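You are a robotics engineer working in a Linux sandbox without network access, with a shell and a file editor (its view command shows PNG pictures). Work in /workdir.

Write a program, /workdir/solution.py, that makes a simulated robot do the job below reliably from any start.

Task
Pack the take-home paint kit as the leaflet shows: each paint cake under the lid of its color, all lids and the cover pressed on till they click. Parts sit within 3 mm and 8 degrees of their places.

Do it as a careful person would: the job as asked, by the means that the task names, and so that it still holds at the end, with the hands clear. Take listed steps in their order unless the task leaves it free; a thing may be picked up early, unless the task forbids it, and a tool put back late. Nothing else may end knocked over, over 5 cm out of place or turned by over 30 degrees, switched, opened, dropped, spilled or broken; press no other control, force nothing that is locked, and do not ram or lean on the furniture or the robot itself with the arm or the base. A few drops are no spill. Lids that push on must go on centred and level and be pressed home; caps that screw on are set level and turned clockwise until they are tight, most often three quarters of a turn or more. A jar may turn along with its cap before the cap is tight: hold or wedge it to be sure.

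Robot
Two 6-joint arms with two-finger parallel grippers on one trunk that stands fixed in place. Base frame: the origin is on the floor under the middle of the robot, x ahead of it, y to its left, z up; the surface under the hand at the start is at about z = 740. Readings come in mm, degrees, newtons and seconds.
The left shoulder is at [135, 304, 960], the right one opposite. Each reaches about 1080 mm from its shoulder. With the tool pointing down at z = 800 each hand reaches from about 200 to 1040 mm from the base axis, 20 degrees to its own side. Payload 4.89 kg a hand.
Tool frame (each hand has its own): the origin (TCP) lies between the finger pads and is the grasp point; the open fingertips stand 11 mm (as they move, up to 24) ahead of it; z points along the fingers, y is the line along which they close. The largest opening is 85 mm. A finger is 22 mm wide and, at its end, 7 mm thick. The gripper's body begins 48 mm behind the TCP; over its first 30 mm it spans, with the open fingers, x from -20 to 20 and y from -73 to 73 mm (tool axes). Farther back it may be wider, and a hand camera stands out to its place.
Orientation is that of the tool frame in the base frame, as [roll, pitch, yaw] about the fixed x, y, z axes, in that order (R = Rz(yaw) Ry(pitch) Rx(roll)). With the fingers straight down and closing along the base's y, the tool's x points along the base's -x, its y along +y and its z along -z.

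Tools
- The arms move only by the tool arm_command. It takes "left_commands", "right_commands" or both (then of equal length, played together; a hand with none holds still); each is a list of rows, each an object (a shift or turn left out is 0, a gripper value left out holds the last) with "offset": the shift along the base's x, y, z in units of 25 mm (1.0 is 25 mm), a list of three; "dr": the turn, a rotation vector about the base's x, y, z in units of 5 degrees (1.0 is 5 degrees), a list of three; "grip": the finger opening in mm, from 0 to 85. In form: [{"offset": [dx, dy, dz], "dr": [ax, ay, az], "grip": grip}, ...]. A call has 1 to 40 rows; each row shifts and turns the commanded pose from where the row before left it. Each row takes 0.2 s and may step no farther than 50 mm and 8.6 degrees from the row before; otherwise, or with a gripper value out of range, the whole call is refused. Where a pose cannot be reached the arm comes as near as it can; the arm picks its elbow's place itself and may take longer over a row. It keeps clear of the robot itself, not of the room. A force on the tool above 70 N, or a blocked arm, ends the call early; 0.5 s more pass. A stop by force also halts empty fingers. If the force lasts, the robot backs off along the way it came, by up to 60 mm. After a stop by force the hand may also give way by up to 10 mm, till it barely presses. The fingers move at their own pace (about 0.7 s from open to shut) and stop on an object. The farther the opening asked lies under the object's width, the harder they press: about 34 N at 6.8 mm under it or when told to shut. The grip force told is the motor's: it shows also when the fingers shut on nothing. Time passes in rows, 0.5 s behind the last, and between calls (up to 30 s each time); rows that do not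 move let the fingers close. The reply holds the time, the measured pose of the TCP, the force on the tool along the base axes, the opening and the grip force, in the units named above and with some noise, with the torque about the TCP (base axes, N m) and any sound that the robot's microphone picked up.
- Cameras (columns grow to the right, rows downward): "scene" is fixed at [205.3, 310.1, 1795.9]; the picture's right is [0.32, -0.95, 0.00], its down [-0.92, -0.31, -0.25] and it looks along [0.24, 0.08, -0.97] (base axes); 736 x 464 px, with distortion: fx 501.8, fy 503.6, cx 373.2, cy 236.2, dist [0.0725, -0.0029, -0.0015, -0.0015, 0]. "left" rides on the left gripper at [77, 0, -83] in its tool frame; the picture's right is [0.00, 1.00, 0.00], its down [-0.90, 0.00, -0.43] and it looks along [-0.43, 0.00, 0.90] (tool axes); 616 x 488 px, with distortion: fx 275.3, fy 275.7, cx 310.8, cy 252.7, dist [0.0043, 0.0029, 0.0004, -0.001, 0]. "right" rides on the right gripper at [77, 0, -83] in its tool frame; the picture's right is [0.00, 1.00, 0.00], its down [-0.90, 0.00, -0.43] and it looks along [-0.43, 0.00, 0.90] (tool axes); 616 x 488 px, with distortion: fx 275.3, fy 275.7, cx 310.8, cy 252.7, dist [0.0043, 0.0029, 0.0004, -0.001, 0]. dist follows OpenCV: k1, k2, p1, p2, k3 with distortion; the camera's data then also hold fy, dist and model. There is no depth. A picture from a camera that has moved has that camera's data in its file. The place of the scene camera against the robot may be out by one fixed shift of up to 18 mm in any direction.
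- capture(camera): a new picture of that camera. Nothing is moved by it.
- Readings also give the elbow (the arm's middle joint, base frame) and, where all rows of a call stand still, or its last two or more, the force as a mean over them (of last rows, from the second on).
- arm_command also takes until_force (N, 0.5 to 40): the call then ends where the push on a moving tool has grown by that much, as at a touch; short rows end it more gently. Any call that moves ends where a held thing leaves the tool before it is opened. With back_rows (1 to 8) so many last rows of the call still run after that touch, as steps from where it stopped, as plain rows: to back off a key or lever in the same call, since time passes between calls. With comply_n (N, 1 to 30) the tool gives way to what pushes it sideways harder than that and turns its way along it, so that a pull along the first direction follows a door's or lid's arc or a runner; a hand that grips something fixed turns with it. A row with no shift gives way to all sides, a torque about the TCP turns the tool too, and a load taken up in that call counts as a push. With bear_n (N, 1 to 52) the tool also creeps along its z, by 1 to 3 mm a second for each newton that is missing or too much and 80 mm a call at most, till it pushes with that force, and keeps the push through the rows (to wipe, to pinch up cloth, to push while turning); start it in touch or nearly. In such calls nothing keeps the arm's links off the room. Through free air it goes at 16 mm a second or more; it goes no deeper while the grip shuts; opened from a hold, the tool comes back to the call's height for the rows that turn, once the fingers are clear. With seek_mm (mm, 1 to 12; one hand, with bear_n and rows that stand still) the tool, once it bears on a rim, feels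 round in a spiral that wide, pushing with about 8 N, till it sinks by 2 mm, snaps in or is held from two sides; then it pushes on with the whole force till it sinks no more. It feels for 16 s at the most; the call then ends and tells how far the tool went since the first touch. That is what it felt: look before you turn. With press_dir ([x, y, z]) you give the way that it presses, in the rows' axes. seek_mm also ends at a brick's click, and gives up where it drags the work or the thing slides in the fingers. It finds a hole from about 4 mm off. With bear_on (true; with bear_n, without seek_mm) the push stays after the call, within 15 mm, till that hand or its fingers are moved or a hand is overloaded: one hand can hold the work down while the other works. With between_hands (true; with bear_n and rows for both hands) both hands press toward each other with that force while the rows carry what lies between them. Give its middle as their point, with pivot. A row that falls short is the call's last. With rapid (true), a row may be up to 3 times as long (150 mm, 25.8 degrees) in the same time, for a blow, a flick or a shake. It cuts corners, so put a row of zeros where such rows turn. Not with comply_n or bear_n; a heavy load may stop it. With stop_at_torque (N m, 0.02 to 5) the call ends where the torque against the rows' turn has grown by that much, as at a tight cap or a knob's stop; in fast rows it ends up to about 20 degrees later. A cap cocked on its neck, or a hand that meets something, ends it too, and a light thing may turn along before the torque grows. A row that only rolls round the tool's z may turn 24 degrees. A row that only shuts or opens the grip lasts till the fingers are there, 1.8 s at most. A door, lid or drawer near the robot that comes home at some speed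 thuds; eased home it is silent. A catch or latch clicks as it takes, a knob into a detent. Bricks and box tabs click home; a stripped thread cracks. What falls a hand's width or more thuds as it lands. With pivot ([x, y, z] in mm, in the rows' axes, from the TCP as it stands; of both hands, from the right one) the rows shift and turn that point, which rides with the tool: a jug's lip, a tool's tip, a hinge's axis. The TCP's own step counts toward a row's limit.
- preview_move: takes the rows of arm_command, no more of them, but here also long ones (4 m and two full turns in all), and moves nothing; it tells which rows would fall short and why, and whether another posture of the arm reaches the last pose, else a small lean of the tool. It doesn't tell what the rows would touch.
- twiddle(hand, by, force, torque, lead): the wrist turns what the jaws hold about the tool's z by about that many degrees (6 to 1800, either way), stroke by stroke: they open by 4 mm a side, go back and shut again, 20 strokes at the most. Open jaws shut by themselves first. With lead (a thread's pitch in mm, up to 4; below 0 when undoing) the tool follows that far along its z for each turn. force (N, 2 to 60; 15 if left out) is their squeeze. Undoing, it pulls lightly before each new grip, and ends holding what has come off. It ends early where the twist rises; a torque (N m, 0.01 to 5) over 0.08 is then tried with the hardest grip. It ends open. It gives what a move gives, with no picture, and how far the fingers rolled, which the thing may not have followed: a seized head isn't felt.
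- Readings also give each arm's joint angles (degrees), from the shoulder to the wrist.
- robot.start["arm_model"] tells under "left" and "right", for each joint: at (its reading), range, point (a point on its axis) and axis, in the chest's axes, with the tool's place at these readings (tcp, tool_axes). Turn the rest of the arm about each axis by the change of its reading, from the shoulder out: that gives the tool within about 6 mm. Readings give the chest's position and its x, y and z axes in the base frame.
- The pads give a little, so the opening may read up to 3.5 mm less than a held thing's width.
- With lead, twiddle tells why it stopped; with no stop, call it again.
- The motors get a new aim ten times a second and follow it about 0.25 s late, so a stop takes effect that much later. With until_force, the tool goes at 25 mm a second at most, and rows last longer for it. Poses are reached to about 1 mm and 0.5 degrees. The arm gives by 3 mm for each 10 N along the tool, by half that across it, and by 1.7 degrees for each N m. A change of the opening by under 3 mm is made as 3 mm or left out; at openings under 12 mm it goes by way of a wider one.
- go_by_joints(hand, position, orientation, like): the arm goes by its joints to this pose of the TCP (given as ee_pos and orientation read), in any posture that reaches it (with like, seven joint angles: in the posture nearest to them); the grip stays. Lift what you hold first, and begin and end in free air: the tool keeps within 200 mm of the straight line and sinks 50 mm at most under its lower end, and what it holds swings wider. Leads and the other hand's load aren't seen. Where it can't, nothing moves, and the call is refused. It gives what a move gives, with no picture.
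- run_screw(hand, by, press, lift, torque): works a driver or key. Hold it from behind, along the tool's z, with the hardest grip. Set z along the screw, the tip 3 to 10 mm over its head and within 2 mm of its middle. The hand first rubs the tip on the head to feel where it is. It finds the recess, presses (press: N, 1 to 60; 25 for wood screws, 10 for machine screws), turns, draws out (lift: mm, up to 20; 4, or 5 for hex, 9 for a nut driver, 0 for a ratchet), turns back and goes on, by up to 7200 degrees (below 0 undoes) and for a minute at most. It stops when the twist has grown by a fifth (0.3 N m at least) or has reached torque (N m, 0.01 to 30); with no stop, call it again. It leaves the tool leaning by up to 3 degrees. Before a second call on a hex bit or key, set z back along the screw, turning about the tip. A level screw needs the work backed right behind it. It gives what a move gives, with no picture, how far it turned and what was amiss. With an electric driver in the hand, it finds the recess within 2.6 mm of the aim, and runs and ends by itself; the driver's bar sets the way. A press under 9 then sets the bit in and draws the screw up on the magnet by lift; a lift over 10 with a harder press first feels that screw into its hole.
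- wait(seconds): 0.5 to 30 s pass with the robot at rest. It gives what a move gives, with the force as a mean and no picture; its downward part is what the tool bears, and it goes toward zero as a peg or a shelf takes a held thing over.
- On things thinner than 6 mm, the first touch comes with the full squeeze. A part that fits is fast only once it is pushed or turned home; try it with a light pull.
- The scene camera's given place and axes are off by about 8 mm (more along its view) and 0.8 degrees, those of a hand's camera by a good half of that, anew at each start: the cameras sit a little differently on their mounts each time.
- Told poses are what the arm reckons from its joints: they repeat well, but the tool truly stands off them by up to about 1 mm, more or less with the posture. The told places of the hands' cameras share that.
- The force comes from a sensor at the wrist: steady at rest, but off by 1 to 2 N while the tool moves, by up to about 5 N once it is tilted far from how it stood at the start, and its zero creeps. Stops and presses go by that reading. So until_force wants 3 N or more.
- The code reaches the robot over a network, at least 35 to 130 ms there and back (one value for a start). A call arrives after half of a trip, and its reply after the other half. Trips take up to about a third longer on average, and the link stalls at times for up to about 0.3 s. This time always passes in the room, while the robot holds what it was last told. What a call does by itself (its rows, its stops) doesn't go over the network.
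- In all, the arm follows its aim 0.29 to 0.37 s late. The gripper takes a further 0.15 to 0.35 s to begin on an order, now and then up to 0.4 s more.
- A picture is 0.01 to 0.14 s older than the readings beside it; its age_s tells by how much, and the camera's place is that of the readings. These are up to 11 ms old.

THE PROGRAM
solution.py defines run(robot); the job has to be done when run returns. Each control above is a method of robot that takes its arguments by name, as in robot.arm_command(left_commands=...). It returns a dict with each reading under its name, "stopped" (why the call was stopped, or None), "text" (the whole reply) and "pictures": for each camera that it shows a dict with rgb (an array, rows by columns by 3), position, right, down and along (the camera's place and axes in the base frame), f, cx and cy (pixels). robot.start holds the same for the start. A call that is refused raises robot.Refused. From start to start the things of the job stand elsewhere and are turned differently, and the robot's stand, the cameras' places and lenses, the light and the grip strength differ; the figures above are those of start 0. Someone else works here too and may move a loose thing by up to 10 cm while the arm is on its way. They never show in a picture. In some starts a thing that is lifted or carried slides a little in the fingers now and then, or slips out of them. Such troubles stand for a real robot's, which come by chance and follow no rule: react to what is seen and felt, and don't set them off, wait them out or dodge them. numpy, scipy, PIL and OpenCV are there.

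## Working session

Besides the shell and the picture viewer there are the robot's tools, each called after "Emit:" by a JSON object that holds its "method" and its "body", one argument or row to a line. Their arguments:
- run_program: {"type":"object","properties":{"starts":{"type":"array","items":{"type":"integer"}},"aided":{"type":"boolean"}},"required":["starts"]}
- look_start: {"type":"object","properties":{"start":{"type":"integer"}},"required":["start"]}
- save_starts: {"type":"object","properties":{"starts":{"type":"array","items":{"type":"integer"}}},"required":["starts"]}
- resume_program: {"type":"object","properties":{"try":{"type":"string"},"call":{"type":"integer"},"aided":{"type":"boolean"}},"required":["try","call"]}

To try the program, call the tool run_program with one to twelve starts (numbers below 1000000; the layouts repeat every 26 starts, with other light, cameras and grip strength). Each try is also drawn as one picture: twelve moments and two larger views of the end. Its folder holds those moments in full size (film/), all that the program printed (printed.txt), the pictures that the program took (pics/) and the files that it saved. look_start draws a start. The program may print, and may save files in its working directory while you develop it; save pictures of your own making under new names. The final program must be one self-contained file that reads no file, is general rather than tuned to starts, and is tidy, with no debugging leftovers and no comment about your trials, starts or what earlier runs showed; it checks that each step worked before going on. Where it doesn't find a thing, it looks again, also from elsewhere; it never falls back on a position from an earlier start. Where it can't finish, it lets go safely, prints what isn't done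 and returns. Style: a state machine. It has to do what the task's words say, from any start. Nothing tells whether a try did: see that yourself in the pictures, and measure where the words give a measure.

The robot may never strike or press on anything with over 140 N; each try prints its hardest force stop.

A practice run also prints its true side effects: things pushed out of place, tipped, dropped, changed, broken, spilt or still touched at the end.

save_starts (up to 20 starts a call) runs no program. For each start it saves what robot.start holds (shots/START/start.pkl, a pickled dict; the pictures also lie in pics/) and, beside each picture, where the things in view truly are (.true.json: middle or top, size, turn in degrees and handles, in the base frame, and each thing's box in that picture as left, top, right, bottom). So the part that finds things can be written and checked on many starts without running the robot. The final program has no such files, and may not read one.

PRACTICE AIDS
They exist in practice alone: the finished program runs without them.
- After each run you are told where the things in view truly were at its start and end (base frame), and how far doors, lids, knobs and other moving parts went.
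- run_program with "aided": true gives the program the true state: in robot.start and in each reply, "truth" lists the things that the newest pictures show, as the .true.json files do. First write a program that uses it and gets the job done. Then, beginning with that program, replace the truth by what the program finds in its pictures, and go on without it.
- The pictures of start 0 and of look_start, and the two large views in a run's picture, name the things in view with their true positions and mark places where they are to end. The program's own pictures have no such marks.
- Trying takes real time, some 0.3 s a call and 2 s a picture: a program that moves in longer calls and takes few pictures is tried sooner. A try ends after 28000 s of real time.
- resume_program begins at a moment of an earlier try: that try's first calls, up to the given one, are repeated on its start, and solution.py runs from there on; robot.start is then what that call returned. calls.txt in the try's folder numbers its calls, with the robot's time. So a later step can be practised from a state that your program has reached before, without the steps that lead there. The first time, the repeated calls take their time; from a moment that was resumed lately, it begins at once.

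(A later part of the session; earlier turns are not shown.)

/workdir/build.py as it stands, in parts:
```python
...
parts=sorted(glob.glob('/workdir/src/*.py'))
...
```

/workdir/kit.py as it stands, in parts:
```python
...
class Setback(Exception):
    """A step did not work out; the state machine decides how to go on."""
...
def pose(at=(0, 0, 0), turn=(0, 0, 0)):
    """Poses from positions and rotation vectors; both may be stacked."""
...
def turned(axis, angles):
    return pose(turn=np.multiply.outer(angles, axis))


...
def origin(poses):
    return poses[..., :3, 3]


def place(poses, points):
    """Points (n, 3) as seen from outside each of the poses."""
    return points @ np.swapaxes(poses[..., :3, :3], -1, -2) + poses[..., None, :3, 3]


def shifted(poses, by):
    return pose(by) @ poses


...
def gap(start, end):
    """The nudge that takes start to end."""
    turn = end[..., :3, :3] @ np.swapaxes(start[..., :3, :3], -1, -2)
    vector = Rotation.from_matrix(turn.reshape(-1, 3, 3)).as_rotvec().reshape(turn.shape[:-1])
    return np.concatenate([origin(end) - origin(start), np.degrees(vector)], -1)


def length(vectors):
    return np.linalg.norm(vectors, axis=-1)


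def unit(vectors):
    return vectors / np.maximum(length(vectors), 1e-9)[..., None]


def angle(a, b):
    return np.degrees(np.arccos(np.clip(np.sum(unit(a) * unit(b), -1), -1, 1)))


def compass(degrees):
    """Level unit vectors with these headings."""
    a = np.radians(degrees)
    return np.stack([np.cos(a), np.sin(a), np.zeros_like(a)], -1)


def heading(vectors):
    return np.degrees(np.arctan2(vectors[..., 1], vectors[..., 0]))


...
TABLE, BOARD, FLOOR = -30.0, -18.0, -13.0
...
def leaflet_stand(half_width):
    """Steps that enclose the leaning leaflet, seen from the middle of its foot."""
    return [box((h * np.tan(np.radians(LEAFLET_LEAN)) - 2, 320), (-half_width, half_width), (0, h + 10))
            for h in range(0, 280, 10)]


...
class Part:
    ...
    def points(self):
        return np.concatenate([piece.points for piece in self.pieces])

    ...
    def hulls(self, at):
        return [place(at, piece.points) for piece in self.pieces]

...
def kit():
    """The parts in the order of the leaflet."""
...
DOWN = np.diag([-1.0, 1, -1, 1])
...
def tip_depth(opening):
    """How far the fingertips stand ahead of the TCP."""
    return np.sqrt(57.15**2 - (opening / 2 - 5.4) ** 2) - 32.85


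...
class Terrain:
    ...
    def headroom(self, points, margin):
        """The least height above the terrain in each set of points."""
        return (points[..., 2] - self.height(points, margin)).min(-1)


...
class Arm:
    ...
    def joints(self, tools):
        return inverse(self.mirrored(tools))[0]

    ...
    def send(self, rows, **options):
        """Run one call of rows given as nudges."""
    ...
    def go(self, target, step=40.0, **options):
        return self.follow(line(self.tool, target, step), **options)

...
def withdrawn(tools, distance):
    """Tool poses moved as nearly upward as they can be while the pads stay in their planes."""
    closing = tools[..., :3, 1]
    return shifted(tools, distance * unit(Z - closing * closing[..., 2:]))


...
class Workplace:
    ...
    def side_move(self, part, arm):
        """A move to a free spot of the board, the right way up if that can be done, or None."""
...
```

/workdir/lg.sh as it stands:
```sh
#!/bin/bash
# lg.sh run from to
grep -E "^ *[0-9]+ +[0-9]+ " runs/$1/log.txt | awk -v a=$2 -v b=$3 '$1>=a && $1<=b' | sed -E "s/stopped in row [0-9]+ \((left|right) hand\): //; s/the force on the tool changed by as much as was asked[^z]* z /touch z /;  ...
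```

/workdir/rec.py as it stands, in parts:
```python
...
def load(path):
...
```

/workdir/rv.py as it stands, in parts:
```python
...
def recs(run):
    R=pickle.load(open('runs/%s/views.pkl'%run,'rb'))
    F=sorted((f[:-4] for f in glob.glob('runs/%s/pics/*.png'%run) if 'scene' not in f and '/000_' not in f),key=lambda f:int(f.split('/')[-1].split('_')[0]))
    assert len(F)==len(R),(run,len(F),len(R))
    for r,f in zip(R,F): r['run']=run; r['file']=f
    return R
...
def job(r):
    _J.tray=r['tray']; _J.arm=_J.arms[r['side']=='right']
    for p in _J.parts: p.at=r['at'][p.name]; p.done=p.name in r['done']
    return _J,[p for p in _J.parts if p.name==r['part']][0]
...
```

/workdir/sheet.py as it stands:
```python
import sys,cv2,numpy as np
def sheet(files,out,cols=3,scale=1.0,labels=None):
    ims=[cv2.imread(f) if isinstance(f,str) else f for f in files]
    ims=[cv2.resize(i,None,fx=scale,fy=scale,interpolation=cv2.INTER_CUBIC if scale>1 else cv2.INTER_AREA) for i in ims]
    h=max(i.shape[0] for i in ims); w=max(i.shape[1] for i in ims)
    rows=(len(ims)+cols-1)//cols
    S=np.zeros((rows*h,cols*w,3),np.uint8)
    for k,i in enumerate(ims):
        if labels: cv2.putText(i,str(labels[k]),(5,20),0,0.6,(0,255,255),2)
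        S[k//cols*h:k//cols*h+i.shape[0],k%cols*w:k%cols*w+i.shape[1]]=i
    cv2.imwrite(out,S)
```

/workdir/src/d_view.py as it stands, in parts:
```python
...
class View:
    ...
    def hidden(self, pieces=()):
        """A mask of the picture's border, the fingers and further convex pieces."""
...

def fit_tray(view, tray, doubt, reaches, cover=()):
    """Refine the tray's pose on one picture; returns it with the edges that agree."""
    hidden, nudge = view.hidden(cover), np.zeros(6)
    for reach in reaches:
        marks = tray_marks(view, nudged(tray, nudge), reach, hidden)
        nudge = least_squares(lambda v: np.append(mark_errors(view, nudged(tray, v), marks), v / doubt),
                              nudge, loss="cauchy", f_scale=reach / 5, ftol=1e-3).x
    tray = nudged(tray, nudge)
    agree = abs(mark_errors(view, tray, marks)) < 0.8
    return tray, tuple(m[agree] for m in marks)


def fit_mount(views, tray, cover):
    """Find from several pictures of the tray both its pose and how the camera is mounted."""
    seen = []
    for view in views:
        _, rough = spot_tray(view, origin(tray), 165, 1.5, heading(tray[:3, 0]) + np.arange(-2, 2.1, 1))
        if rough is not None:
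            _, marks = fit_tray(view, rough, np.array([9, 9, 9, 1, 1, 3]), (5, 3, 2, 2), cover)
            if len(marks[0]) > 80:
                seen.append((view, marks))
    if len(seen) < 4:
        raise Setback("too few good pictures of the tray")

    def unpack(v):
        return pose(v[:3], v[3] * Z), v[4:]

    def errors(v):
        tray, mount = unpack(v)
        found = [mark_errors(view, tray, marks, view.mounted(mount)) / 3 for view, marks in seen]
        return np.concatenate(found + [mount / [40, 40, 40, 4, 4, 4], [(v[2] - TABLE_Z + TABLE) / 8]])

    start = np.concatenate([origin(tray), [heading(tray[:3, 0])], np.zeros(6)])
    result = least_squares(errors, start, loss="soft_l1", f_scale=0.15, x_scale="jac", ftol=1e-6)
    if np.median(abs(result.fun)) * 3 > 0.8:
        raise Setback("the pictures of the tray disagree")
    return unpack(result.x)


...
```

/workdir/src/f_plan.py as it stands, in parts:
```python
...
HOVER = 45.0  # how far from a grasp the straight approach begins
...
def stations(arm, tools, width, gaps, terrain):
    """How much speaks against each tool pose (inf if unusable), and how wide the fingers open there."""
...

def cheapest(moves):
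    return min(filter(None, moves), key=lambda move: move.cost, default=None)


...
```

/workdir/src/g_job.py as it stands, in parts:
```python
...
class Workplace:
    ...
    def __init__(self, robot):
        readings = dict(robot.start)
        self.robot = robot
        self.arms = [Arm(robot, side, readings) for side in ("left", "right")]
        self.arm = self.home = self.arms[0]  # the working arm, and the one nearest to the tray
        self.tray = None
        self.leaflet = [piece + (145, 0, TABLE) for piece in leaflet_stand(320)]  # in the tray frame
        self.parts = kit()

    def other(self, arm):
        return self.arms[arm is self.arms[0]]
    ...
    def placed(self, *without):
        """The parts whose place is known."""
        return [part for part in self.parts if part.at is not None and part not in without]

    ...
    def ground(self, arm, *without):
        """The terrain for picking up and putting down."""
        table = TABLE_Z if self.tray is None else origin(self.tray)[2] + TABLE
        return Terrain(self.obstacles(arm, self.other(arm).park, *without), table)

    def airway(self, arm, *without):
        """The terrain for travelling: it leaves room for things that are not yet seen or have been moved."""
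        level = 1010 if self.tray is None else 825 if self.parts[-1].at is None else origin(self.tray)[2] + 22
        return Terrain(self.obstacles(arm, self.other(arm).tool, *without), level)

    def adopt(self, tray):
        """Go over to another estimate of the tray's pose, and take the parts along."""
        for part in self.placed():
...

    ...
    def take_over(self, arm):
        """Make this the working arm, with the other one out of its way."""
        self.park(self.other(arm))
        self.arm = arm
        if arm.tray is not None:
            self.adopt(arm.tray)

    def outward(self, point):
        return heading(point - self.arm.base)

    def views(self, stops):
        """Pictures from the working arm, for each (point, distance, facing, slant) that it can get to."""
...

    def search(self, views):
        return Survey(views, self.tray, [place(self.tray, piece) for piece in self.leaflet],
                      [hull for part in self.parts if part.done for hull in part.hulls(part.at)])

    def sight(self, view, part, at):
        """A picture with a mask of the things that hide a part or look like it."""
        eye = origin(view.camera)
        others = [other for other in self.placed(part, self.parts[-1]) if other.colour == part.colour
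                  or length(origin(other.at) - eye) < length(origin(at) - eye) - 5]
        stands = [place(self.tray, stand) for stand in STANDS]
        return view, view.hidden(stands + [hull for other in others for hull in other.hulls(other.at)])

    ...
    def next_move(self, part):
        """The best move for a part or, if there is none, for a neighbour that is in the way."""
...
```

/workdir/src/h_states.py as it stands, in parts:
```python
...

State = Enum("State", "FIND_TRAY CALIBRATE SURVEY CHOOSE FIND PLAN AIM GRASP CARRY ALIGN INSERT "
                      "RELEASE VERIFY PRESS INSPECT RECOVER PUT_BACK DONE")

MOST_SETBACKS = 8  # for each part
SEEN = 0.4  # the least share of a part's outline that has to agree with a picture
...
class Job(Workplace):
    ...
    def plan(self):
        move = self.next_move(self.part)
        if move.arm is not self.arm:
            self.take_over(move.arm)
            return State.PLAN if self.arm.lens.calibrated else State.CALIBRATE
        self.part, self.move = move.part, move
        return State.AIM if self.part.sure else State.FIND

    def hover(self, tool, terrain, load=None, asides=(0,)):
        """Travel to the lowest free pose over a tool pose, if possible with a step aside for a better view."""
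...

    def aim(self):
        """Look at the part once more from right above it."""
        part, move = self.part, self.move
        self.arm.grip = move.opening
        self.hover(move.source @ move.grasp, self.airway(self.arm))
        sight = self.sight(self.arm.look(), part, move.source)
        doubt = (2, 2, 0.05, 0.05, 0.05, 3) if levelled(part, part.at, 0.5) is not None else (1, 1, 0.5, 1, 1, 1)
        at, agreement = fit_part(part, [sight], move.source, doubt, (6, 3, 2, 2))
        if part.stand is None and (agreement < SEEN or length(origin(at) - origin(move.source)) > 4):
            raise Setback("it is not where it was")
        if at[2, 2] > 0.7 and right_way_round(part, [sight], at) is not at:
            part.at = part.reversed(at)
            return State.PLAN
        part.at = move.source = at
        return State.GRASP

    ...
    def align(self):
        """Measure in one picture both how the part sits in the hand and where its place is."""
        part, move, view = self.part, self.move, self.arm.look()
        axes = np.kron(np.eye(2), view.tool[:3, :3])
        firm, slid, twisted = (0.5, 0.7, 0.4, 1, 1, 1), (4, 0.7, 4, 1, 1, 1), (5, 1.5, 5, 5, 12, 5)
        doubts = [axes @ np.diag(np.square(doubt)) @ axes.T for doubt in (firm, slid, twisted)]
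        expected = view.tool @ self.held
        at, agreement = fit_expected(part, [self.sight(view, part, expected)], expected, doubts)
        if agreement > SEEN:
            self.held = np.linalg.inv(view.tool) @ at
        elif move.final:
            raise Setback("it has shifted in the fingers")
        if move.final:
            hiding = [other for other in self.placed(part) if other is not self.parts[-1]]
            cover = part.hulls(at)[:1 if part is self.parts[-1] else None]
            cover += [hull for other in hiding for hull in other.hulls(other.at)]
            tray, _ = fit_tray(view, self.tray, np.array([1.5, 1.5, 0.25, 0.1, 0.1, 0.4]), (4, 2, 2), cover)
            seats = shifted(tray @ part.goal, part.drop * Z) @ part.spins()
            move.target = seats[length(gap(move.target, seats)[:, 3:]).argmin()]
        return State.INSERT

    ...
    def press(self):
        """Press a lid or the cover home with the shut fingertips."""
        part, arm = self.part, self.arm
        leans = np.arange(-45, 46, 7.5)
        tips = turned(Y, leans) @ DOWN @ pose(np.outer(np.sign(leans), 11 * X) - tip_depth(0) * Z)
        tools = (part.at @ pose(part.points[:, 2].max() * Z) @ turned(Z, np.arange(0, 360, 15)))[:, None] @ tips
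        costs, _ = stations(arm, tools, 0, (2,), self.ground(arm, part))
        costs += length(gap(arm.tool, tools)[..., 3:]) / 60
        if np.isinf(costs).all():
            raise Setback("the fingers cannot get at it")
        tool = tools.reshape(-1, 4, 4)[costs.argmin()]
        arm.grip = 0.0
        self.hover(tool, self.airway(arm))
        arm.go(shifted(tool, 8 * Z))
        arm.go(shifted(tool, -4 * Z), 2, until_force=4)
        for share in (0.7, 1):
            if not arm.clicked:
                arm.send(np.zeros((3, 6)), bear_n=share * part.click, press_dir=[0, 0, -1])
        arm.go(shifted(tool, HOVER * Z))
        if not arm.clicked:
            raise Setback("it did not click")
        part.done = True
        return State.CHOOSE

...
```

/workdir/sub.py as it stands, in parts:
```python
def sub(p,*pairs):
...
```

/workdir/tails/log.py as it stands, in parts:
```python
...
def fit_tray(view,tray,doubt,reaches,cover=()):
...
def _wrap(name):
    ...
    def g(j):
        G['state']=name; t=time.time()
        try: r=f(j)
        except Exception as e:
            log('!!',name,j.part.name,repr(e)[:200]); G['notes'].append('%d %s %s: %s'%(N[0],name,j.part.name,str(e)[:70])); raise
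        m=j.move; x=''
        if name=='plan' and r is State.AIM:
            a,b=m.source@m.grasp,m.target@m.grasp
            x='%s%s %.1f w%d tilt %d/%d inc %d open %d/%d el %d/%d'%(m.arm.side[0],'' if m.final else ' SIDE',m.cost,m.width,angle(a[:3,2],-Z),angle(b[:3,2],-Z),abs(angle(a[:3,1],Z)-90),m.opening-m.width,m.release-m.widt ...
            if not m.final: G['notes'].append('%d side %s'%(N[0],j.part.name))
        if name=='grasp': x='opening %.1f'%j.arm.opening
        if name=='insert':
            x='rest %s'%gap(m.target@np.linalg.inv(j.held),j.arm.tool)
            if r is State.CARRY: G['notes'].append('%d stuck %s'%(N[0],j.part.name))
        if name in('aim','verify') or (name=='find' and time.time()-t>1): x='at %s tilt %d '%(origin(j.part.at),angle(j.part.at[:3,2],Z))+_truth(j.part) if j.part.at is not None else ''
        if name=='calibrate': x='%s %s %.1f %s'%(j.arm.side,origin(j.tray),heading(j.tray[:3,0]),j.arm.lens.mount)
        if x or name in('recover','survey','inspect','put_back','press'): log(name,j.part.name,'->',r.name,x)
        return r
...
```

Emit:
{"method": "run_program", "body": {
  "starts": [25,18],
  "aided": true
}}

```text
start 25: the program ran to its end; ended at 128 s after 74 calls; force stops 0; side effects: none; picture: runs/014_start25/film.png
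truly, at the start (base frame, mm): paint cake middle [604.0, -35.0, 766.0], turned -135.0 degrees; paint cake middle [626.0, 139.0, 766.0], turned -42.0 degrees; paint cake middle [673.0, -280.0, 756.0], turned -132.0 degrees; paint cake middle [427.0, -155.0, 756.0], turned -46.0 degrees; paint cake middle [725.0, -52.0, 766.0], turned 134.0 degrees; paint cake middle [515.0, -168.0, 766.0], turned 48.0 degrees; paint dauber middle [810.0, -66.0, 771.0], turned -40.0 degrees; flower stamp middle [507.0, -26.0, 768.0], turned 158.0 degrees; wooden house middle [845.0, 322.0, 772.0], turned -135.0 degrees; kit brush middle [757.0, 262.0, 759.0], turned -123.0 degrees; paste stick middle [960.0, 405.0, 762.0], turned -49.0 degrees; paint lid middle [404.0, -55.0, 755.0], turned -10.0 degrees; paint lid middle [535.0, 30.0, 757.0], turned 177.0 degrees; paint lid middle [661.0, -12.0, 757.0], turned 85.0 degrees; paint lid middle [584.0, 93.0, 757.0], turned 135.0 degrees; paint lid middle [596.0, -234.0, 757.0], turned 45.0 degrees
truly, at the end (base frame, mm): paint cake middle [604.0, -35.0, 766.0], turned -135.0 degrees; paint cake middle [626.0, 139.0, 766.0], turned -42.0 degrees; paint cake middle [673.0, -280.0, 756.0], turned -132.0 degrees; paint cake middle [427.0, -155.0, 756.0], turned -46.0 degrees; paint cake middle [725.0, -52.0, 766.0], turned 134.0 degrees; paint cake middle [515.0, -168.0, 766.0], turned 48.0 degrees; paint dauber middle [810.0, -66.0, 771.0], turned -40.0 degrees; flower stamp middle [507.0, -26.0, 768.0], turned 158.0 degrees; kit brush middle [757.0, 262.0, 759.0], turned -123.0 degrees; paste stick middle [959.0, 405.0, 762.0], turned -48.0 degrees; paint lid middle [404.0, -55.0, 755.0], turned -10.0 degrees; paint lid middle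 [535.0, 30.0, 757.0], turned 177.0 degrees; paint lid middle [661.0, -12.0, 757.0], turned 85.0 degrees; paint lid middle [584.0, 93.0, 757.0], turned 135.0 degrees; paint lid middle [596.0, -234.0, 757.0], turned 46.0 degrees; paint lid middle [597.0, -117.0, 757.0], turned 59.0 degrees
[1124.4  268.7  808.5] 119.07138968864356 1075.0578958731335
3 tilt 37.499999999999986 [-0.4  0.3 -1.8] [-19.3   3.   -0.1] [2.7, -1.1, 3.8] None
[1108.6  270.7  808.5] 119.02511649317391 1059.1962141775864
7 tilt 37.5 [ 0.4 -0.1 -1.7] [-19.    3.2  -0.1] [4.2, -1.6, 8.2] None
[1091.   273.6  808.5] 118.9916820321269 1041.3048352712856
14 tilt 29.999999999999993 [-0.1 -0.  -1.8] [-17.1   2.4  -0.2] [6.0, -2.4, 15.4] None
[1073.6  277.7  808.5] 120.00120048616625 1023.5117466072078

start 18: the program crashed; ended at 54 s after 35 calls; force stops 0; side effects: none; picture: runs/014_start18/film.png
truly, at the start (base frame, mm): paint cake middle [611.0, -411.0, 766.0], turned -173.0 degrees; paint cake middle [580.0, -175.0, 766.0], turned -122.0 degrees; paint cake middle [639.0, -260.0, 766.0], turned 99.0 degrees; paint cake middle [518.0, -204.0, 766.0], turned -122.0 degrees; paint cake middle [703.0, -179.0, 766.0], turned -135.0 degrees; paint cake middle [535.0, -381.0, 759.0], turned -38.0 degrees; paint dauber middle [740.0, -271.0, 771.0], turned -151.0 degrees; flower stamp middle [697.0, -374.0, 763.0], turned 8.0 degrees; wooden house middle [845.0, 180.0, 772.0], turned -135.0 degrees; kit brush middle [677.0, 80.0, 758.0], turned 158.0 degrees; paste stick middle [937.0, 301.0, 762.0], turned -50.0 degrees; paint lid middle [660.0, -319.0, 757.0], turned 56.0 degrees; paint lid middle [612.0, 14.0, 754.0], turned -147.0 degrees; paint lid middle [608.0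, -107.0, 757.0], turned 76.0 degrees; paint lid middle [536.0, -64.0, 754.0], turned -67.0 degrees; paint lid middle [483.0, -149.0, 757.0], turned -125.0 degrees
truly, at the end (base frame, mm): paint cake middle [611.0, -411.0, 766.0], turned -173.0 degrees; paint cake middle [580.0, -175.0, 766.0], turned -122.0 degrees; paint cake middle [639.0, -260.0, 766.0], turned 99.0 degrees; paint cake middle [518.0, -204.0, 766.0], turned -122.0 degrees; paint cake middle [703.0, -179.0, 766.0], turned -135.0 degrees; paint cake middle [535.0, -381.0, 759.0], turned -38.0 degrees; paint dauber middle [740.0, -271.0, 771.0], turned -151.0 degrees; flower stamp middle [697.0, -374.0, 763.0], turned 8.0 degrees; wooden house middle [845.0, 180.0, 772.0], turned -135.0 degrees; kit brush middle [677.0, 80.0, 758.0], turned 158.0 degrees; paste stick middle [937.0, 301.0, 762.0], turned -50.0 degrees; paint lid middle [660.0, -319.0, 757.0], turned 56.0 degrees; paint lid middle [612.0, 14.0, 754.0], turned -147.0 degrees; paint lid middle [608.0, -107.0, 757.0], turned 76.0 degrees; paint lid middle [536.0, -64.0, 754.0], turned -67.0 degrees; paint lid middle [483.0, -149.0, 757.0], turned -125.0 degrees
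Traceback (most recent call last):
  File "solution.py", line 1658, in run
    p.sure=False; J.find(); print(origin(p.at),heading(p.at[:3,0]),length((origin(p.at)-arm.base)[:2]))
                  ~~~~~~^^
  File "solution.py", line 1397, in find
    at, agreement = max(survey.refine(part, part.at), survey.locate(part, self.placed(part)),
                        ~~~~~~~~~~~~~^^^^^^^^^^^^^^^
  File "solution.py", line 976, in refine
    sights = self.best_sights(place(at, part.points).mean(0) + 10 * Z)
  File "solution.py", line 971, in best_sights
    merits = merits.min(1) + 0.3 * merits.mean(1)
             ~~~~~~~~~~^^^
numpy.exceptions.AxisError: axis 1 is out of bounds for array of dimension 1
```

```bash
cd /workdir && cat > d4.py <<'E'
from rv import *
tray,leaf,at=pickle.load(open('runs/014_start18/found.pkl','rb'))
print(origin(tray),heading(tray[:3,0]))
for k,a in at.items(): print(k,None if a is None else (origin(a),round(angle(a[:3,2],Z)),origin(np.linalg.inv(tray)@a)))
print(leaf[0].round())
E
python d4.py; python -c "
from sheet import sheet
import glob
F=sorted(glob.glob('/workdir/runs/014_start18/pics/*.png'),key=lambda f:int(f.split('/')[-1].split('_')[0]));print(F[-9:])
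sheet(F[-8:]+['/workdir/shots/18/pics/000_scene.png'],'/workdir/v/a.png',3,.6)"
```

```text
[813.  -42.  770.1] -44.84274704920165
yellow cake (array([ 638.9, -260. ,  766.2]), 0, array([  30.3, -277.3,   -3.9]))
orange cake (array([ 579.5, -175.3,  766.2]), 0, array([ -71.5, -259.1,   -3.9]))
red cake (array([ 611.1, -410.8,  766.2]), 0, array([ 116.9, -403.9,   -3.9]))
purple cake (array([ 535.3, -380.4,  759.8]), 29, array([  41.7, -435.7,  -10.3]))
blue cake (array([ 702.9, -179.3,  766.2]), 0, array([  18.8, -175. ,   -3.9]))
green cake (array([ 518.2, -204.5,  766.2]), 0, array([ -94.4, -323.1,   -3.9]))
purple lid (array([ 460.2, -294.3,  752.7]), 30, array([ -72.2, -427.6,  -17.4]))
blue lid (array([ 482.5, -149.3,  756.8]), 0, array([-158.7, -309.1,  -13.3]))
green lid (array([535.6, -64.7, 753.8]), 34, array([-180.6, -211.7,  -16.3]))
yellow lid (array([ 607.4, -107. ,  756.8]), 0, array([ -99.9, -191.1,  -13.3]))
orange lid (array([612. ,  13.2, 753.8]), 31, array([-181.4, -102.6,  -16.3]))
red lid (array([ 660.4, -319.3,  756.8]), 0, array([  87.4, -304.2,  -13.3]))
house (array([844.2, 180.9, 772.1]), 0, array([-135.,  180.,    2.]))
stamp (array([ 696.7, -373. ,  762.8]), 30, array([ 150.9, -316.7,   -7.3]))
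dauber (array([ 740.2, -270.2,  771.5]), 0, array([ 109.3, -213.2,    1.4]))
stick (array([936.4, 300.9, 762.6]), 90, array([-154.3,  330.2,   -7.5]))
brush (array([676.9,  79.8, 757.8]), 103, array([-182.4,   -9.6,  -12.3]))
cover (array([1091.3,  156.3,  809. ]), 0, array([ 57.5, 336.9,  38.9]))
[[ 151. -247.  -30.]
 [ 151. -247.  -20.]
 [ 211.  175.  -30.]
 [ 211.  175.  -20.]
 [ 470. -291.  -30.]
 [ 470. -291.  -20.]
 [ 530.  130.  -30.]
 [ 530.  130.  -20.]]
['/workdir/runs/014_start18/pics/024_right.png', '/workdir/runs/014_start18/pics/026_right.png', '/workdir/runs/014_start18/pics/029_right.png', '/workdir/runs/014_start18/pics/031_right.png', '/workdir/runs/014_start18/pics/033_right.png', '/workdir/runs/014_start18/pics/036_right.png', '/workdir/runs/014_start18/pics/038_right.png', '/workdir/runs/014_start18/pics/040_right.png', '/workdir/runs/014_start18/pics/043_right.png']
```

View /workdir/v/a.png

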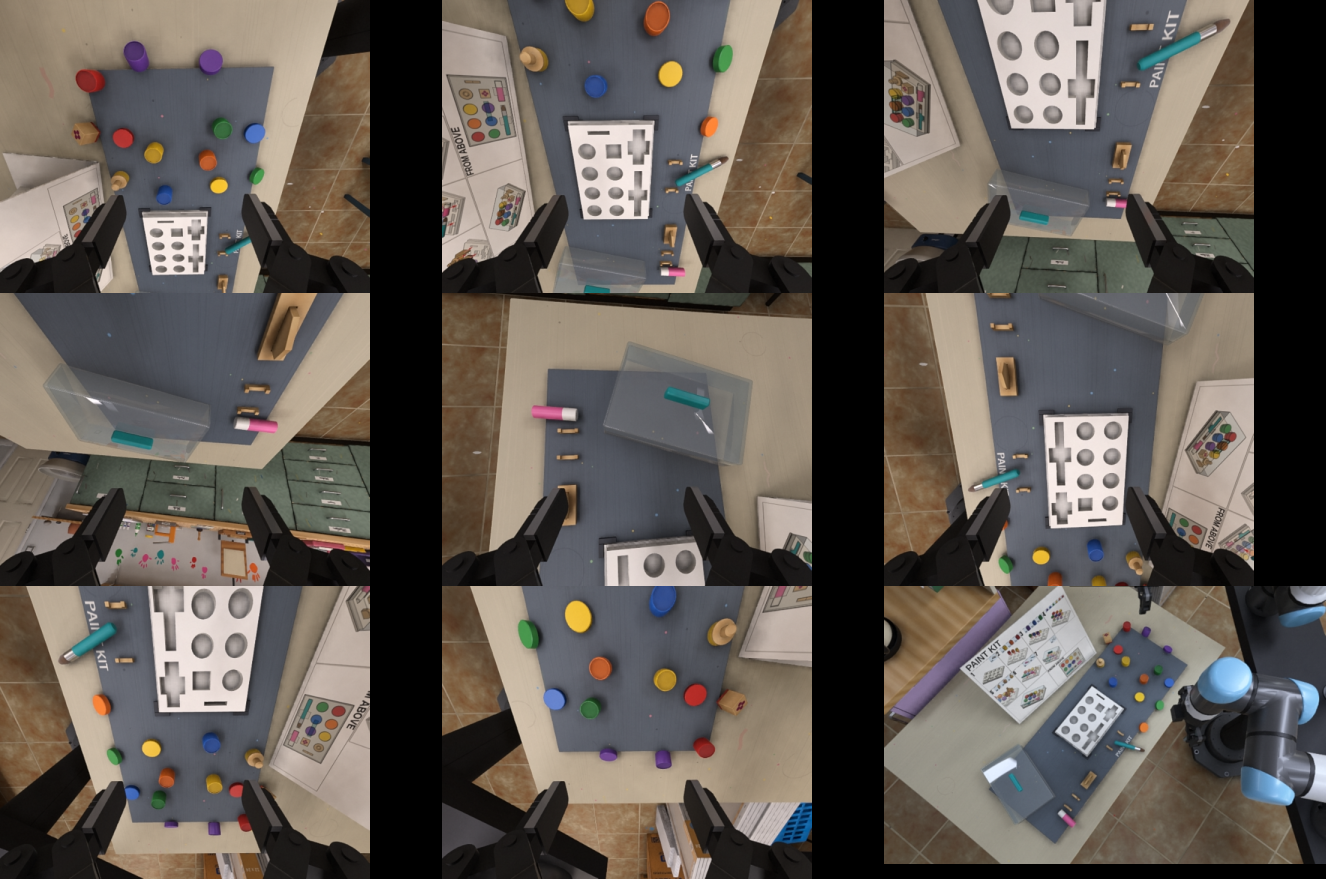

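```bash
cd /workdir && cat > e1.py <<'E'
from sub import sub
sub('f_plan.py',
('''def cheapest(moves):''','''def fingertips_on(arm, point, terrain):
    """The best tool pose that puts the shut fingertips on a point."""
    leans = np.arange(-52.5, 53, 7.5)
    tips = turned(Y, leans) @ DOWN @ pose(np.outer(np.sign(leans), 11 * X) - tip_depth(0) * Z)
    tools = (pose(point, np.outer(np.arange(0, 360, 15), Z))[:, None] @ tips).reshape(-1, 4, 4)
    costs = stations(arm, tools, 0, (2,), terrain)[0] + length(gap(arm.tool, tools)[:, 3:]) / 60
    if np.isinf(costs).all():
        raise Setback("the fingers cannot get at it")
    return tools[costs.argmin()]


def pull_nearer(arm, part, terrain):
    """The free shift along the board that brings a part that lies far out nearest to the arm, or None."""
    out = (origin(part.at) - arm.base) * (1, 1, 0)
    pulls = np.concatenate([far * compass(heading(-out) + np.arange(-60, 61, 15)) for far in (20, 35, 50)])
    ways = shifted(part.at, np.multiply.outer((0.4, 0.7, 1), pulls))
    free = terrain.headroom(place(ways, part.shell), 6).min(0) > -3
    gains = free * (length(out) - length(out + pulls))
    return pulls[gains.argmax()] if length(out) > 1000 and gains.max() > 15 else None


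def cheapest(moves):'''))
sub('g_job.py',
('''        self.parts = kit()
''','''        self.parts = kit()
        self.cover = self.parts[-1]
'''),
("825 if self.parts[-1].at is None","825 if self.cover.at is None"),
("self.placed(part, self.parts[-1])","self.placed(part, self.cover)"),
('''    def search(self, views):
''','''    def search(self, views):
        if not views:
            raise Setback("the camera cannot get near it")
'''))
sub('h_states.py',
("CHOOSE FIND PLAN AIM","CHOOSE FIND PLAN SLIDE AIM"),
('''        self.adopt(arm.tray)
        return State.FIND if''','''        self.adopt(arm.tray)
        other = self.other(arm)
        if not other.lens.calibrated and length((origin(self.tray) - other.base)[:2]) < 1000:
            self.take_over(other)
            return State.CALIBRATE
        return State.FIND if'''),
('''        move = self.next_move(self.part)
''','''        if self.part is self.cover and pull_nearer(self.arm, self.cover, self.ground(self.arm, self.cover)) is not None:
            return State.SLIDE
        move = self.next_move(self.part)
'''),
('''    def aim(self):
''','''    def touch(self, point):
        """Put the shut fingertips lightly on a point on top of the current part."""
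        arm = self.arm
        tool = fingertips_on(arm, point, self.ground(arm, self.part))
        arm.grip = 0.0
        self.hover(tool, self.airway(arm))
        arm.go(shifted(tool, 8 * Z))
        if not arm.go(shifted(tool, -7 * Z), 2, until_force=4)["stopped"]:
            raise Setback("the fingers did not meet it")

    def slide(self):
        """Draw the cover nearer with the fingertips on its top."""
        part, arm = self.part, self.arm
        pull = pull_nearer(arm, part, self.ground(arm, part))
        self.touch(origin(part.at) + part.pieces[1].points[:, 2].max() * Z + 60 * unit(pull))
        arm.send(np.tile(np.append(pull / 16, np.zeros(3)), (16, 1)), bear_n=5, press_dir=[0, 0, -1])
        arm.go(shifted(arm.tool, HOVER * Z))
        part.at, part.sure = shifted(part.at, 0.9 * pull), False
        return self.detour()

    def detour(self):
        """Count a move that did not bring the part to its place."""
        self.part.setbacks += 1
        if self.part.setbacks > MOST_SETBACKS:
            raise Setback("it cannot be brought to its place")
        return State.CHOOSE

    def aim(self):
'''),
('''        if move.final:
            return State.VERIFY
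        part.setbacks += 1
        if part.setbacks > MOST_SETBACKS:
            raise Setback("it cannot be brought to its place")
        return State.CHOOSE
''','''        return State.VERIFY if move.final else self.detour()
'''),
('''        leans = np.arange(-45, 46, 7.5)
        tips = turned(Y, leans) @ DOWN @ pose(np.outer(np.sign(leans), 11 * X) - tip_depth(0) * Z)
        tools = (part.at @ pose(part.points[:, 2].max() * Z) @ turned(Z, np.arange(0, 360, 15)))[:, None] @ tips
        costs, _ = stations(arm, tools, 0, (2,), self.ground(arm, part))
        costs += length(gap(arm.tool, tools)[..., 3:]) / 60
        if np.isinf(costs).all():
            raise Setback("the fingers cannot get at it")
        tool = tools.reshape(-1, 4, 4)[costs.argmin()]
        arm.grip = 0.0
        self.hover(tool, self.airway(arm))
        arm.go(shifted(tool, 8 * Z))
        arm.go(shifted(tool, -4 * Z), 2, until_force=4)
''','''        self.touch(origin(part.at) + part.points[:, 2].max() * Z)
'''),
("        arm.go(shifted(tool, HOVER * Z))\n        if not arm.clicked","        arm.go(shifted(arm.tool, HOVER * Z))\n        if not arm.clicked"),
('''            hiding = [other for other in self.placed(part) if other is not self.parts[-1]]
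            cover = part.hulls(at)[:1 if part is self.parts[-1] else None]
            cover += [hull for other in hiding for hull in other.hulls(other.at)]
''','''            hiding = part.hulls(at)[:1 if part is self.cover else None]
            hiding += [hull for other in self.placed(part, self.cover) for hull in other.hulls(other.at)]
'''),("(4, 2, 2), cover)","(4, 2, 2), hiding)"),
("MOST_SETBACKS = 8","MOST_SETBACKS = 10"))
sub('d_view.py',("def fit_tray(view, tray, doubt, reaches, cover=()):","def fit_tray(view, tray, doubt, reaches, hiding=()):"),("view.hidden(cover)","view.hidden(hiding)"),("def fit_mount(views, tray, cover):","def fit_mount(views, tray, hiding):"),("(5, 3, 2, 2), cover)","(5, 3, 2, 2), hiding)"))
E
python e1.py; sed -i "s/if x or name in('recover',/if x or name in('slide','recover',/" tails/log.py; python build.py log; timeout 550 python p1.py 2 3 5 | cut -c1-170
```

```text
Traceback (most recent call last):
  File "/workdir/p1.py", line 12, in <module>
    J=Job(Fake()); J.tray=F[s,'tray']; J.arm.lens.calibrated=True
                          ~^^^^^^^^^^
KeyError: (2, 'tray')
```

Emit:
{"method": "run_program", "body": {
  "starts": [0,3,9,18],
  "aided": true
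}}

```text
start 0: the program ran to its end; ended at 620 s after 355 calls; force stops 0; side effects: none; picture: runs/015_start0/film.png
truly, at the start (base frame, mm): paint cake middle [583.0, 140.0, 766.0], turned -45.0 degrees; paint cake middle [315.0, 157.0, 760.0], turned 87.0 degrees; paint cake middle [574.0, 316.0, 766.0], turned -107.0 degrees; paint cake middle [674.0, 215.0, 756.0], turned 83.0 degrees; paint cake middle [423.0, 137.0, 766.0], turned -4.0 degrees; paint cake middle [498.0, 261.0, 766.0], turned -9.0 degrees; paint dauber middle [419.0, 86.0, 771.0], turned -19.0 degrees; flower stamp middle [285.0, 240.0, 754.0], turned 161.0 degrees; wooden house middle [370.0, 675.0, 772.0], turned -90.0 degrees; kit brush middle [369.0, 322.0, 759.0], turned -14.0 degrees; paste stick middle [343.0, 799.0, 762.0], turned 89.0 degrees; paint lid middle [335.0, 78.0, 753.0], turned -114.0 degrees; paint lid middle [364.0, 375.0, 757.0], turned 1.0 degrees; paint lid middle [619.0, 435.0, 757.0], turned -86.0 degrees; paint lid middle [396.0, 255.0, 757.0], turned -5.0 degrees; paint lid middle [500.0, 108.0, 757.0], turned -145.0 degrees
truly, at the end (base frame, mm): paint cake middle [552.0, 483.0, 771.0], turned -78.0 degrees; paint cake middle [502.0, 581.0, 771.0], turned 169.0 degrees; paint cake middle [502.0, 532.0, 771.0], turned 89.0 degrees; paint cake middle [502.0, 483.0, 771.0], turned 29.0 degrees; paint dauber middle [419.0, 86.0, 771.0], turned -19.0 degrees; flower stamp middle [285.0, 240.0, 754.0], turned 161.0 degrees; wooden house middle [526.0, 396.0, 777.0], turned -180.0 degrees; kit brush middle [369.0, 322.0, 759.0], turned -14.0 degrees; paint lid middle [553.0, 580.0, 783.0], turned 59.0 degrees; paint lid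 middle [553.0, 531.0, 783.0], turned 15.0 degrees; paint lid middle [552.0, 483.0, 783.0], turned -49.0 degrees; paint lid middle [502.0, 581.0, 783.0], turned -49.0 degrees; paint lid middle [502.0, 532.0, 783.0], turned -86.0 degrees; paint lid middle [502.0, 483.0, 783.0], turned 37.0 degrees; case cover middle [551.0, 804.0, 785.0], turned -2.0 degrees; kit case middle [505.0, 495.0, 761.0], turned -90.0 degrees
Stopped at the stamp: the arm fell short. Not done: stamp, dauber, stick, brush, cover.
t 620 real 775 112 side green cake; seek house; 312 side stamp; 315 aim stamp: the arm fell short; 318 find stamp: the arm was stopped: stopped in row 1 (left hand): the arm was blocked; 322 find stamp: the arm fell short; 326 find stamp: the arm fell short; 330 find stamp: the arm fell short; 334 find stamp: the arm fell short; 338 find stamp: the arm fell short; 342 find stamp: the arm fell short; 346 find stamp: the arm fell short; 350 find stamp: the arm fell short; 354 find stamp: the arm fell short

start 3: the program ran to its end; ended at 864 s after 491 calls; force stops 0; side effects: none; picture: runs/015_start3/film.png
truly, at the start (base frame, mm): paint cake middle [547.0, -280.0, 756.0], turned 134.0 degrees; paint cake middle [503.0, -145.0, 766.0], turned 46.0 degrees; paint cake middle [627.0, -54.0, 766.0], turned -51.0 degrees; paint cake middle [722.0, -304.0, 756.0], turned 50.0 degrees; paint cake middle [518.0, 2.0, 759.0], turned -167.0 degrees; paint cake middle [709.0, -70.0, 766.0], turned -108.0 degrees; paint dauber middle [690.0, 84.0, 771.0], turned 173.0 degrees; flower stamp middle [711.0, -162.0, 768.0], turned 91.0 degrees; wooden house middle [880.0, 287.0, 772.0], turned -135.0 degrees; kit brush middle [732.0, 188.0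, 759.0], turned 71.0 degrees; paste stick middle [878.0, 446.0, 750.0], turned -145.0 degrees; paint lid middle [532.0, -207.0, 757.0], turned 44.0 degrees; paint lid middle [663.0, -227.0, 757.0], turned 39.0 degrees; paint lid middle [657.0, -8.0, 757.0], turned -139.0 degrees; paint lid middle [767.0, -217.0, 754.0], turned -84.0 degrees; paint lid middle [591.0, -119.0, 757.0], turned -135.0 degrees
truly, at the end (base frame, mm): paint cake middle [908.0, 59.0, 771.0], turned 93.0 degrees; paint cake middle [874.0, 24.0, 771.0], turned -35.0 degrees; paint cake middle [908.0, 129.0, 771.0], turned 117.0 degrees; paint cake middle [838.0, 60.0, 771.0], turned -130.0 degrees; paint dauber middle [839.0, -10.0, 776.0], turned 139.0 degrees; flower stamp middle [803.0, 25.0, 773.0], turned 135.0 degrees; wooden house middle [795.0, -20.0, 777.0], turned 135.0 degrees; kit brush middle [732.0, 188.0, 759.0], turned 71.0 degrees; paste stick middle [784.0, 70.0, 778.0], turned -136.0 degrees; paint lid middle [943.0, 93.0, 783.0], turned 85.0 degrees; paint lid middle [908.0, 59.0, 783.0], turned 27.0 degrees; paint lid middle [874.0, 24.0, 783.0], turned -167.0 degrees; paint lid middle [908.0, 129.0, 783.0], turned -20.0 degrees; paint lid middle [873.0, 94.0, 783.0], turned -139.0 degrees; paint lid middle [838.0, 60.0, 783.0], turned -92.0 degrees; case cover middle [1109.0, 319.0, 785.0], turned -126.0 degrees
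Stopped at the stick: it has shifted in the fingers. Not done: stick, brush, cover.
t 864 real 1239 120 side blue cake; seek green cake; seek yellow lid; seek stamp; 382 align stick: it has shifted in the fingers; 403 align stick: it has shifted in the fingers; 424 align stick: it has shifted in the fingers; 445 align stick: it has shifted in the fingers; 466 align stick: it has shifted in the fingers; 487 align stick: it has shifted in the fingers

start 9: the program ran to its end; ended at 891 s after 521 calls; force stops 0; side effects: none; picture: runs/015_start9/film.png
truly, at the start (base frame, mm): paint cake middle [687.0, 172.0, 759.0], turned -82.0 degrees; paint cake middle [449.0, -43.0, 756.0], turned 39.0 degrees; paint cake middle [542.0, -144.0, 766.0], turned 121.0 degrees; paint cake middle [549.0, 56.0, 756.0], turned 49.0 degrees; paint cake middle [726.0, -29.0, 766.0], turned 129.0 degrees; paint cake middle [592.0, -193.0, 766.0], turned -158.0 degrees; paint dauber middle [772.0, -160.0, 771.0], turned -17.0 degrees; flower stamp middle [806.0, -100.0, 768.0], turned -127.0 degrees; wooden house middle [880.0, 286.0, 772.0], turned -135.0 degrees; kit brush middle [760.0, 152.0, 765.0], turned -135.0 degrees; paste stick middle [916.0, 377.0, 762.0], turned 64.0 degrees; paint lid middle [694.0, -209.0, 757.0], turned 154.0 degrees; paint lid middle [614.0, -41.0, 757.0], turned 133.0 degrees; paint lid middle [848.0, 221.0, 757.0], turned -136.0 degrees; paint lid middle [747.0, 216.0, 755.0], turned 6.0 degrees; paint lid middle [678.0, -142.0, 757.0], turned -122.0 degrees
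truly, at the end (base frame, mm): paint cake middle [873.0, 23.0, 771.0], turned 148.0 degrees; paint dauber middle [838.0, -13.0, 776.0], turned 4.0 degrees; flower stamp middle [803.0, 23.0, 773.0], turned -45.0 degrees; wooden house middle [794.0, -21.0, 777.0], turned 135.0 degrees; kit brush middle [843.0, 129.0, 764.0], turned -135.0 degrees; paste stick middle [764.0, 51.0, 767.0], turned -135.0 degrees; paint lid middle [942.0, 91.0, 783.0], turned -175.0 degrees; paint lid middle [908.0, 56.0, 783.0], turned 156.0 degrees; paint lid middle [873.0, 23.0, 783.0], turned -87.0 degrees; paint lid middle [907.0, 126.0, 783.0], turned -121.0 degrees; paint lid middle [872.0, 91.0, 783.0], turned -74.0 degrees; paint lid middle [838.0, 58.0, 783.0], turned 173.0 degrees; case cover middle [1069.0, 356.0, 785.0], turned -74.0 degrees
Stopped at the cover: the fingers did not close on it. Not done: cover.
t 891 real 1256 seek house; seek stamp; 414 grasp cover: the fingers did not close on it; 427 grasp cover: the fingers did not close on it; 440 grasp cover: the fingers did not close on it; 453 grasp cover: the fingers did not close on it; 466 grasp cover: the fingers did not close on it; 479 grasp cover: the fingers did not close on it; 492 grasp cover: the fingers did not close on it; 505 grasp cover: the fingers did not close on it; 518 grasp cover: the fingers did not close on it

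start 18: the program ran to its end; ended at 881 s after 482 calls; force stops 0; side effects: none; picture: runs/015_start18/film.png
truly, at the start (base frame, mm): paint cake middle [611.0, -411.0, 766.0], turned -173.0 degrees; paint cake middle [580.0, -175.0, 766.0], turned -122.0 degrees; paint cake middle [639.0, -260.0, 766.0], turned 99.0 degrees; paint cake middle [518.0, -204.0, 766.0], turned -122.0 degrees; paint cake middle [703.0, -179.0, 766.0], turned -135.0 degrees; paint cake middle [535.0, -381.0, 759.0], turned -38.0 degrees; paint dauber middle [740.0, -271.0, 771.0], turned -151.0 degrees; flower stamp middle [697.0, -374.0, 763.0], turned 8.0 degrees; wooden house middle [845.0, 180.0, 772.0], turned -135.0 degrees; kit brush middle [677.0, 80.0, 758.0], turned 158.0 degrees; paste stick middle [937.0, 301.0, 762.0], turned -50.0 degrees; paint lid middle [660.0, -319.0, 757.0], turned 56.0 degrees; paint lid middle [612.0, 14.0, 754.0], turned -147.0 degrees; paint lid middle [608.0, -107.0, 757.0], turned 76.0 degrees; paint lid middle [536.0, -64.0, 754.0], turned -67.0 degrees; paint lid middle [483.0, -149.0, 757.0], turned -125.0 degrees
truly, at the end (base frame, mm): paint cake middle [908.0, -13.0, 771.0], turned -138.0 degrees; paint cake middle [873.0, -48.0, 771.0], turned -123.0 degrees; paint cake middle [838.0, -83.0, 771.0], turned 116.0 degrees; paint cake middle [872.0, 22.0, 771.0], turned -137.0 degrees; paint cake middle [838.0, -13.0, 771.0], turned -138.0 degrees; paint cake middle [803.0, -48.0, 771.0], turned -110.0 degrees; paint dauber middle [803.0, -117.0, 776.0], turned -135.0 degrees; flower stamp middle [769.0, -82.0, 773.0], turned 134.0 degrees; wooden house middle [759.0, -126.0, 777.0], turned 135.0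 degrees; kit brush middle [807.0, 25.0, 764.0], turned -135.0 degrees; paste stick middle [730.0, -54.0, 768.0], turned -135.0 degrees; paint lid middle [908.0, -13.0, 783.0], turned 64.0 degrees; paint lid middle [873.0, -48.0, 783.0], turned 75.0 degrees; paint lid middle [838.0, -83.0, 783.0], turned 155.0 degrees; paint lid middle [872.0, 22.0, 783.0], turned -121.0 degrees; paint lid middle [838.0, -13.0, 783.0], turned -132.0 degrees
The paint kit is packed.
t 881 real 1295 seek green lid; seek orange lid; seek house; 377 stuck brush; 398 slide cover: the fingers cannot get at it
```

```bash
cd /workdir && ./lg.sh 015_start0 303 326; python - <<'E'
from rv import *
R=recs('015_start0'); J,p=job(R[-1]); print(origin(p.at),p.at[:3,2],R[-1]['n'])
for q in J.parts: q.at=R[-1]['at'][q.name]
J.leaflet=[piece + (145, 0, TABLE) for piece in leaflet_stand(320)]
for r in R[-3:]: print(r['n'],origin(r['tool']),J.arm.joints(r['tool']))
m=J.side_move(p,J.arm); t=m.source@m.grasp; print(m.cost,origin(t),t[:3,2],J.arm.joints(t),J.arm.joints(withdrawn(t,45)))
E
```

```text
 312 567 calibrate stamp -> FIND right [505.4 494. 769.3] -0.3 [-1.7 -1.5 8.4 -0.1 0.8 -0.5]
 312 567 plan stamp -> AIM r SIDE 21.6 w28 tilt 22/67 inc 0 open 17/9 el 88/108
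 315 574 !! aim stamp Setback('the arm fell short')
 316 575 recover stamp -> FIND 
 318 576 {} the arm was blocked (arm near the other arm) z 857.9 F [0.5, 2.9, 0.3] 
 318 577 !! find stamp Setback('the arm was stopped: the arm was blocked (arm near the other arm); the commanded pose is now the measured one')
 319 578 recover stamp -> FIND 
 322 581 !! find stamp Setback('the arm fell short')
 323 583 recover stamp -> FIND 
 326 585 !! find stamp Setback('the arm fell short')
[284.6 240.1 752. ] [-1.   0.3 -0. ] 312
308 [442.2 414.9 863.7] [ 55.3  56.1  72.5 176.1  83.4 -85.7]
310 [450.4 398.4 900.9] [  54.4   50.7   68.4  154.6   84.1 -157.7]
312 [375.6 390.  909.9] [ 57.5  46.7  83.5 177.5  81.7 -48.1]
9.802100512285316 [276.5 242.3 780.3] [ 0.4 -0.1 -0.9] [ 68.4  44.2  88.3 135.3 112.3  83. ] [ 68.4  40.3  87.4 130.4 112.3  83. ]
```

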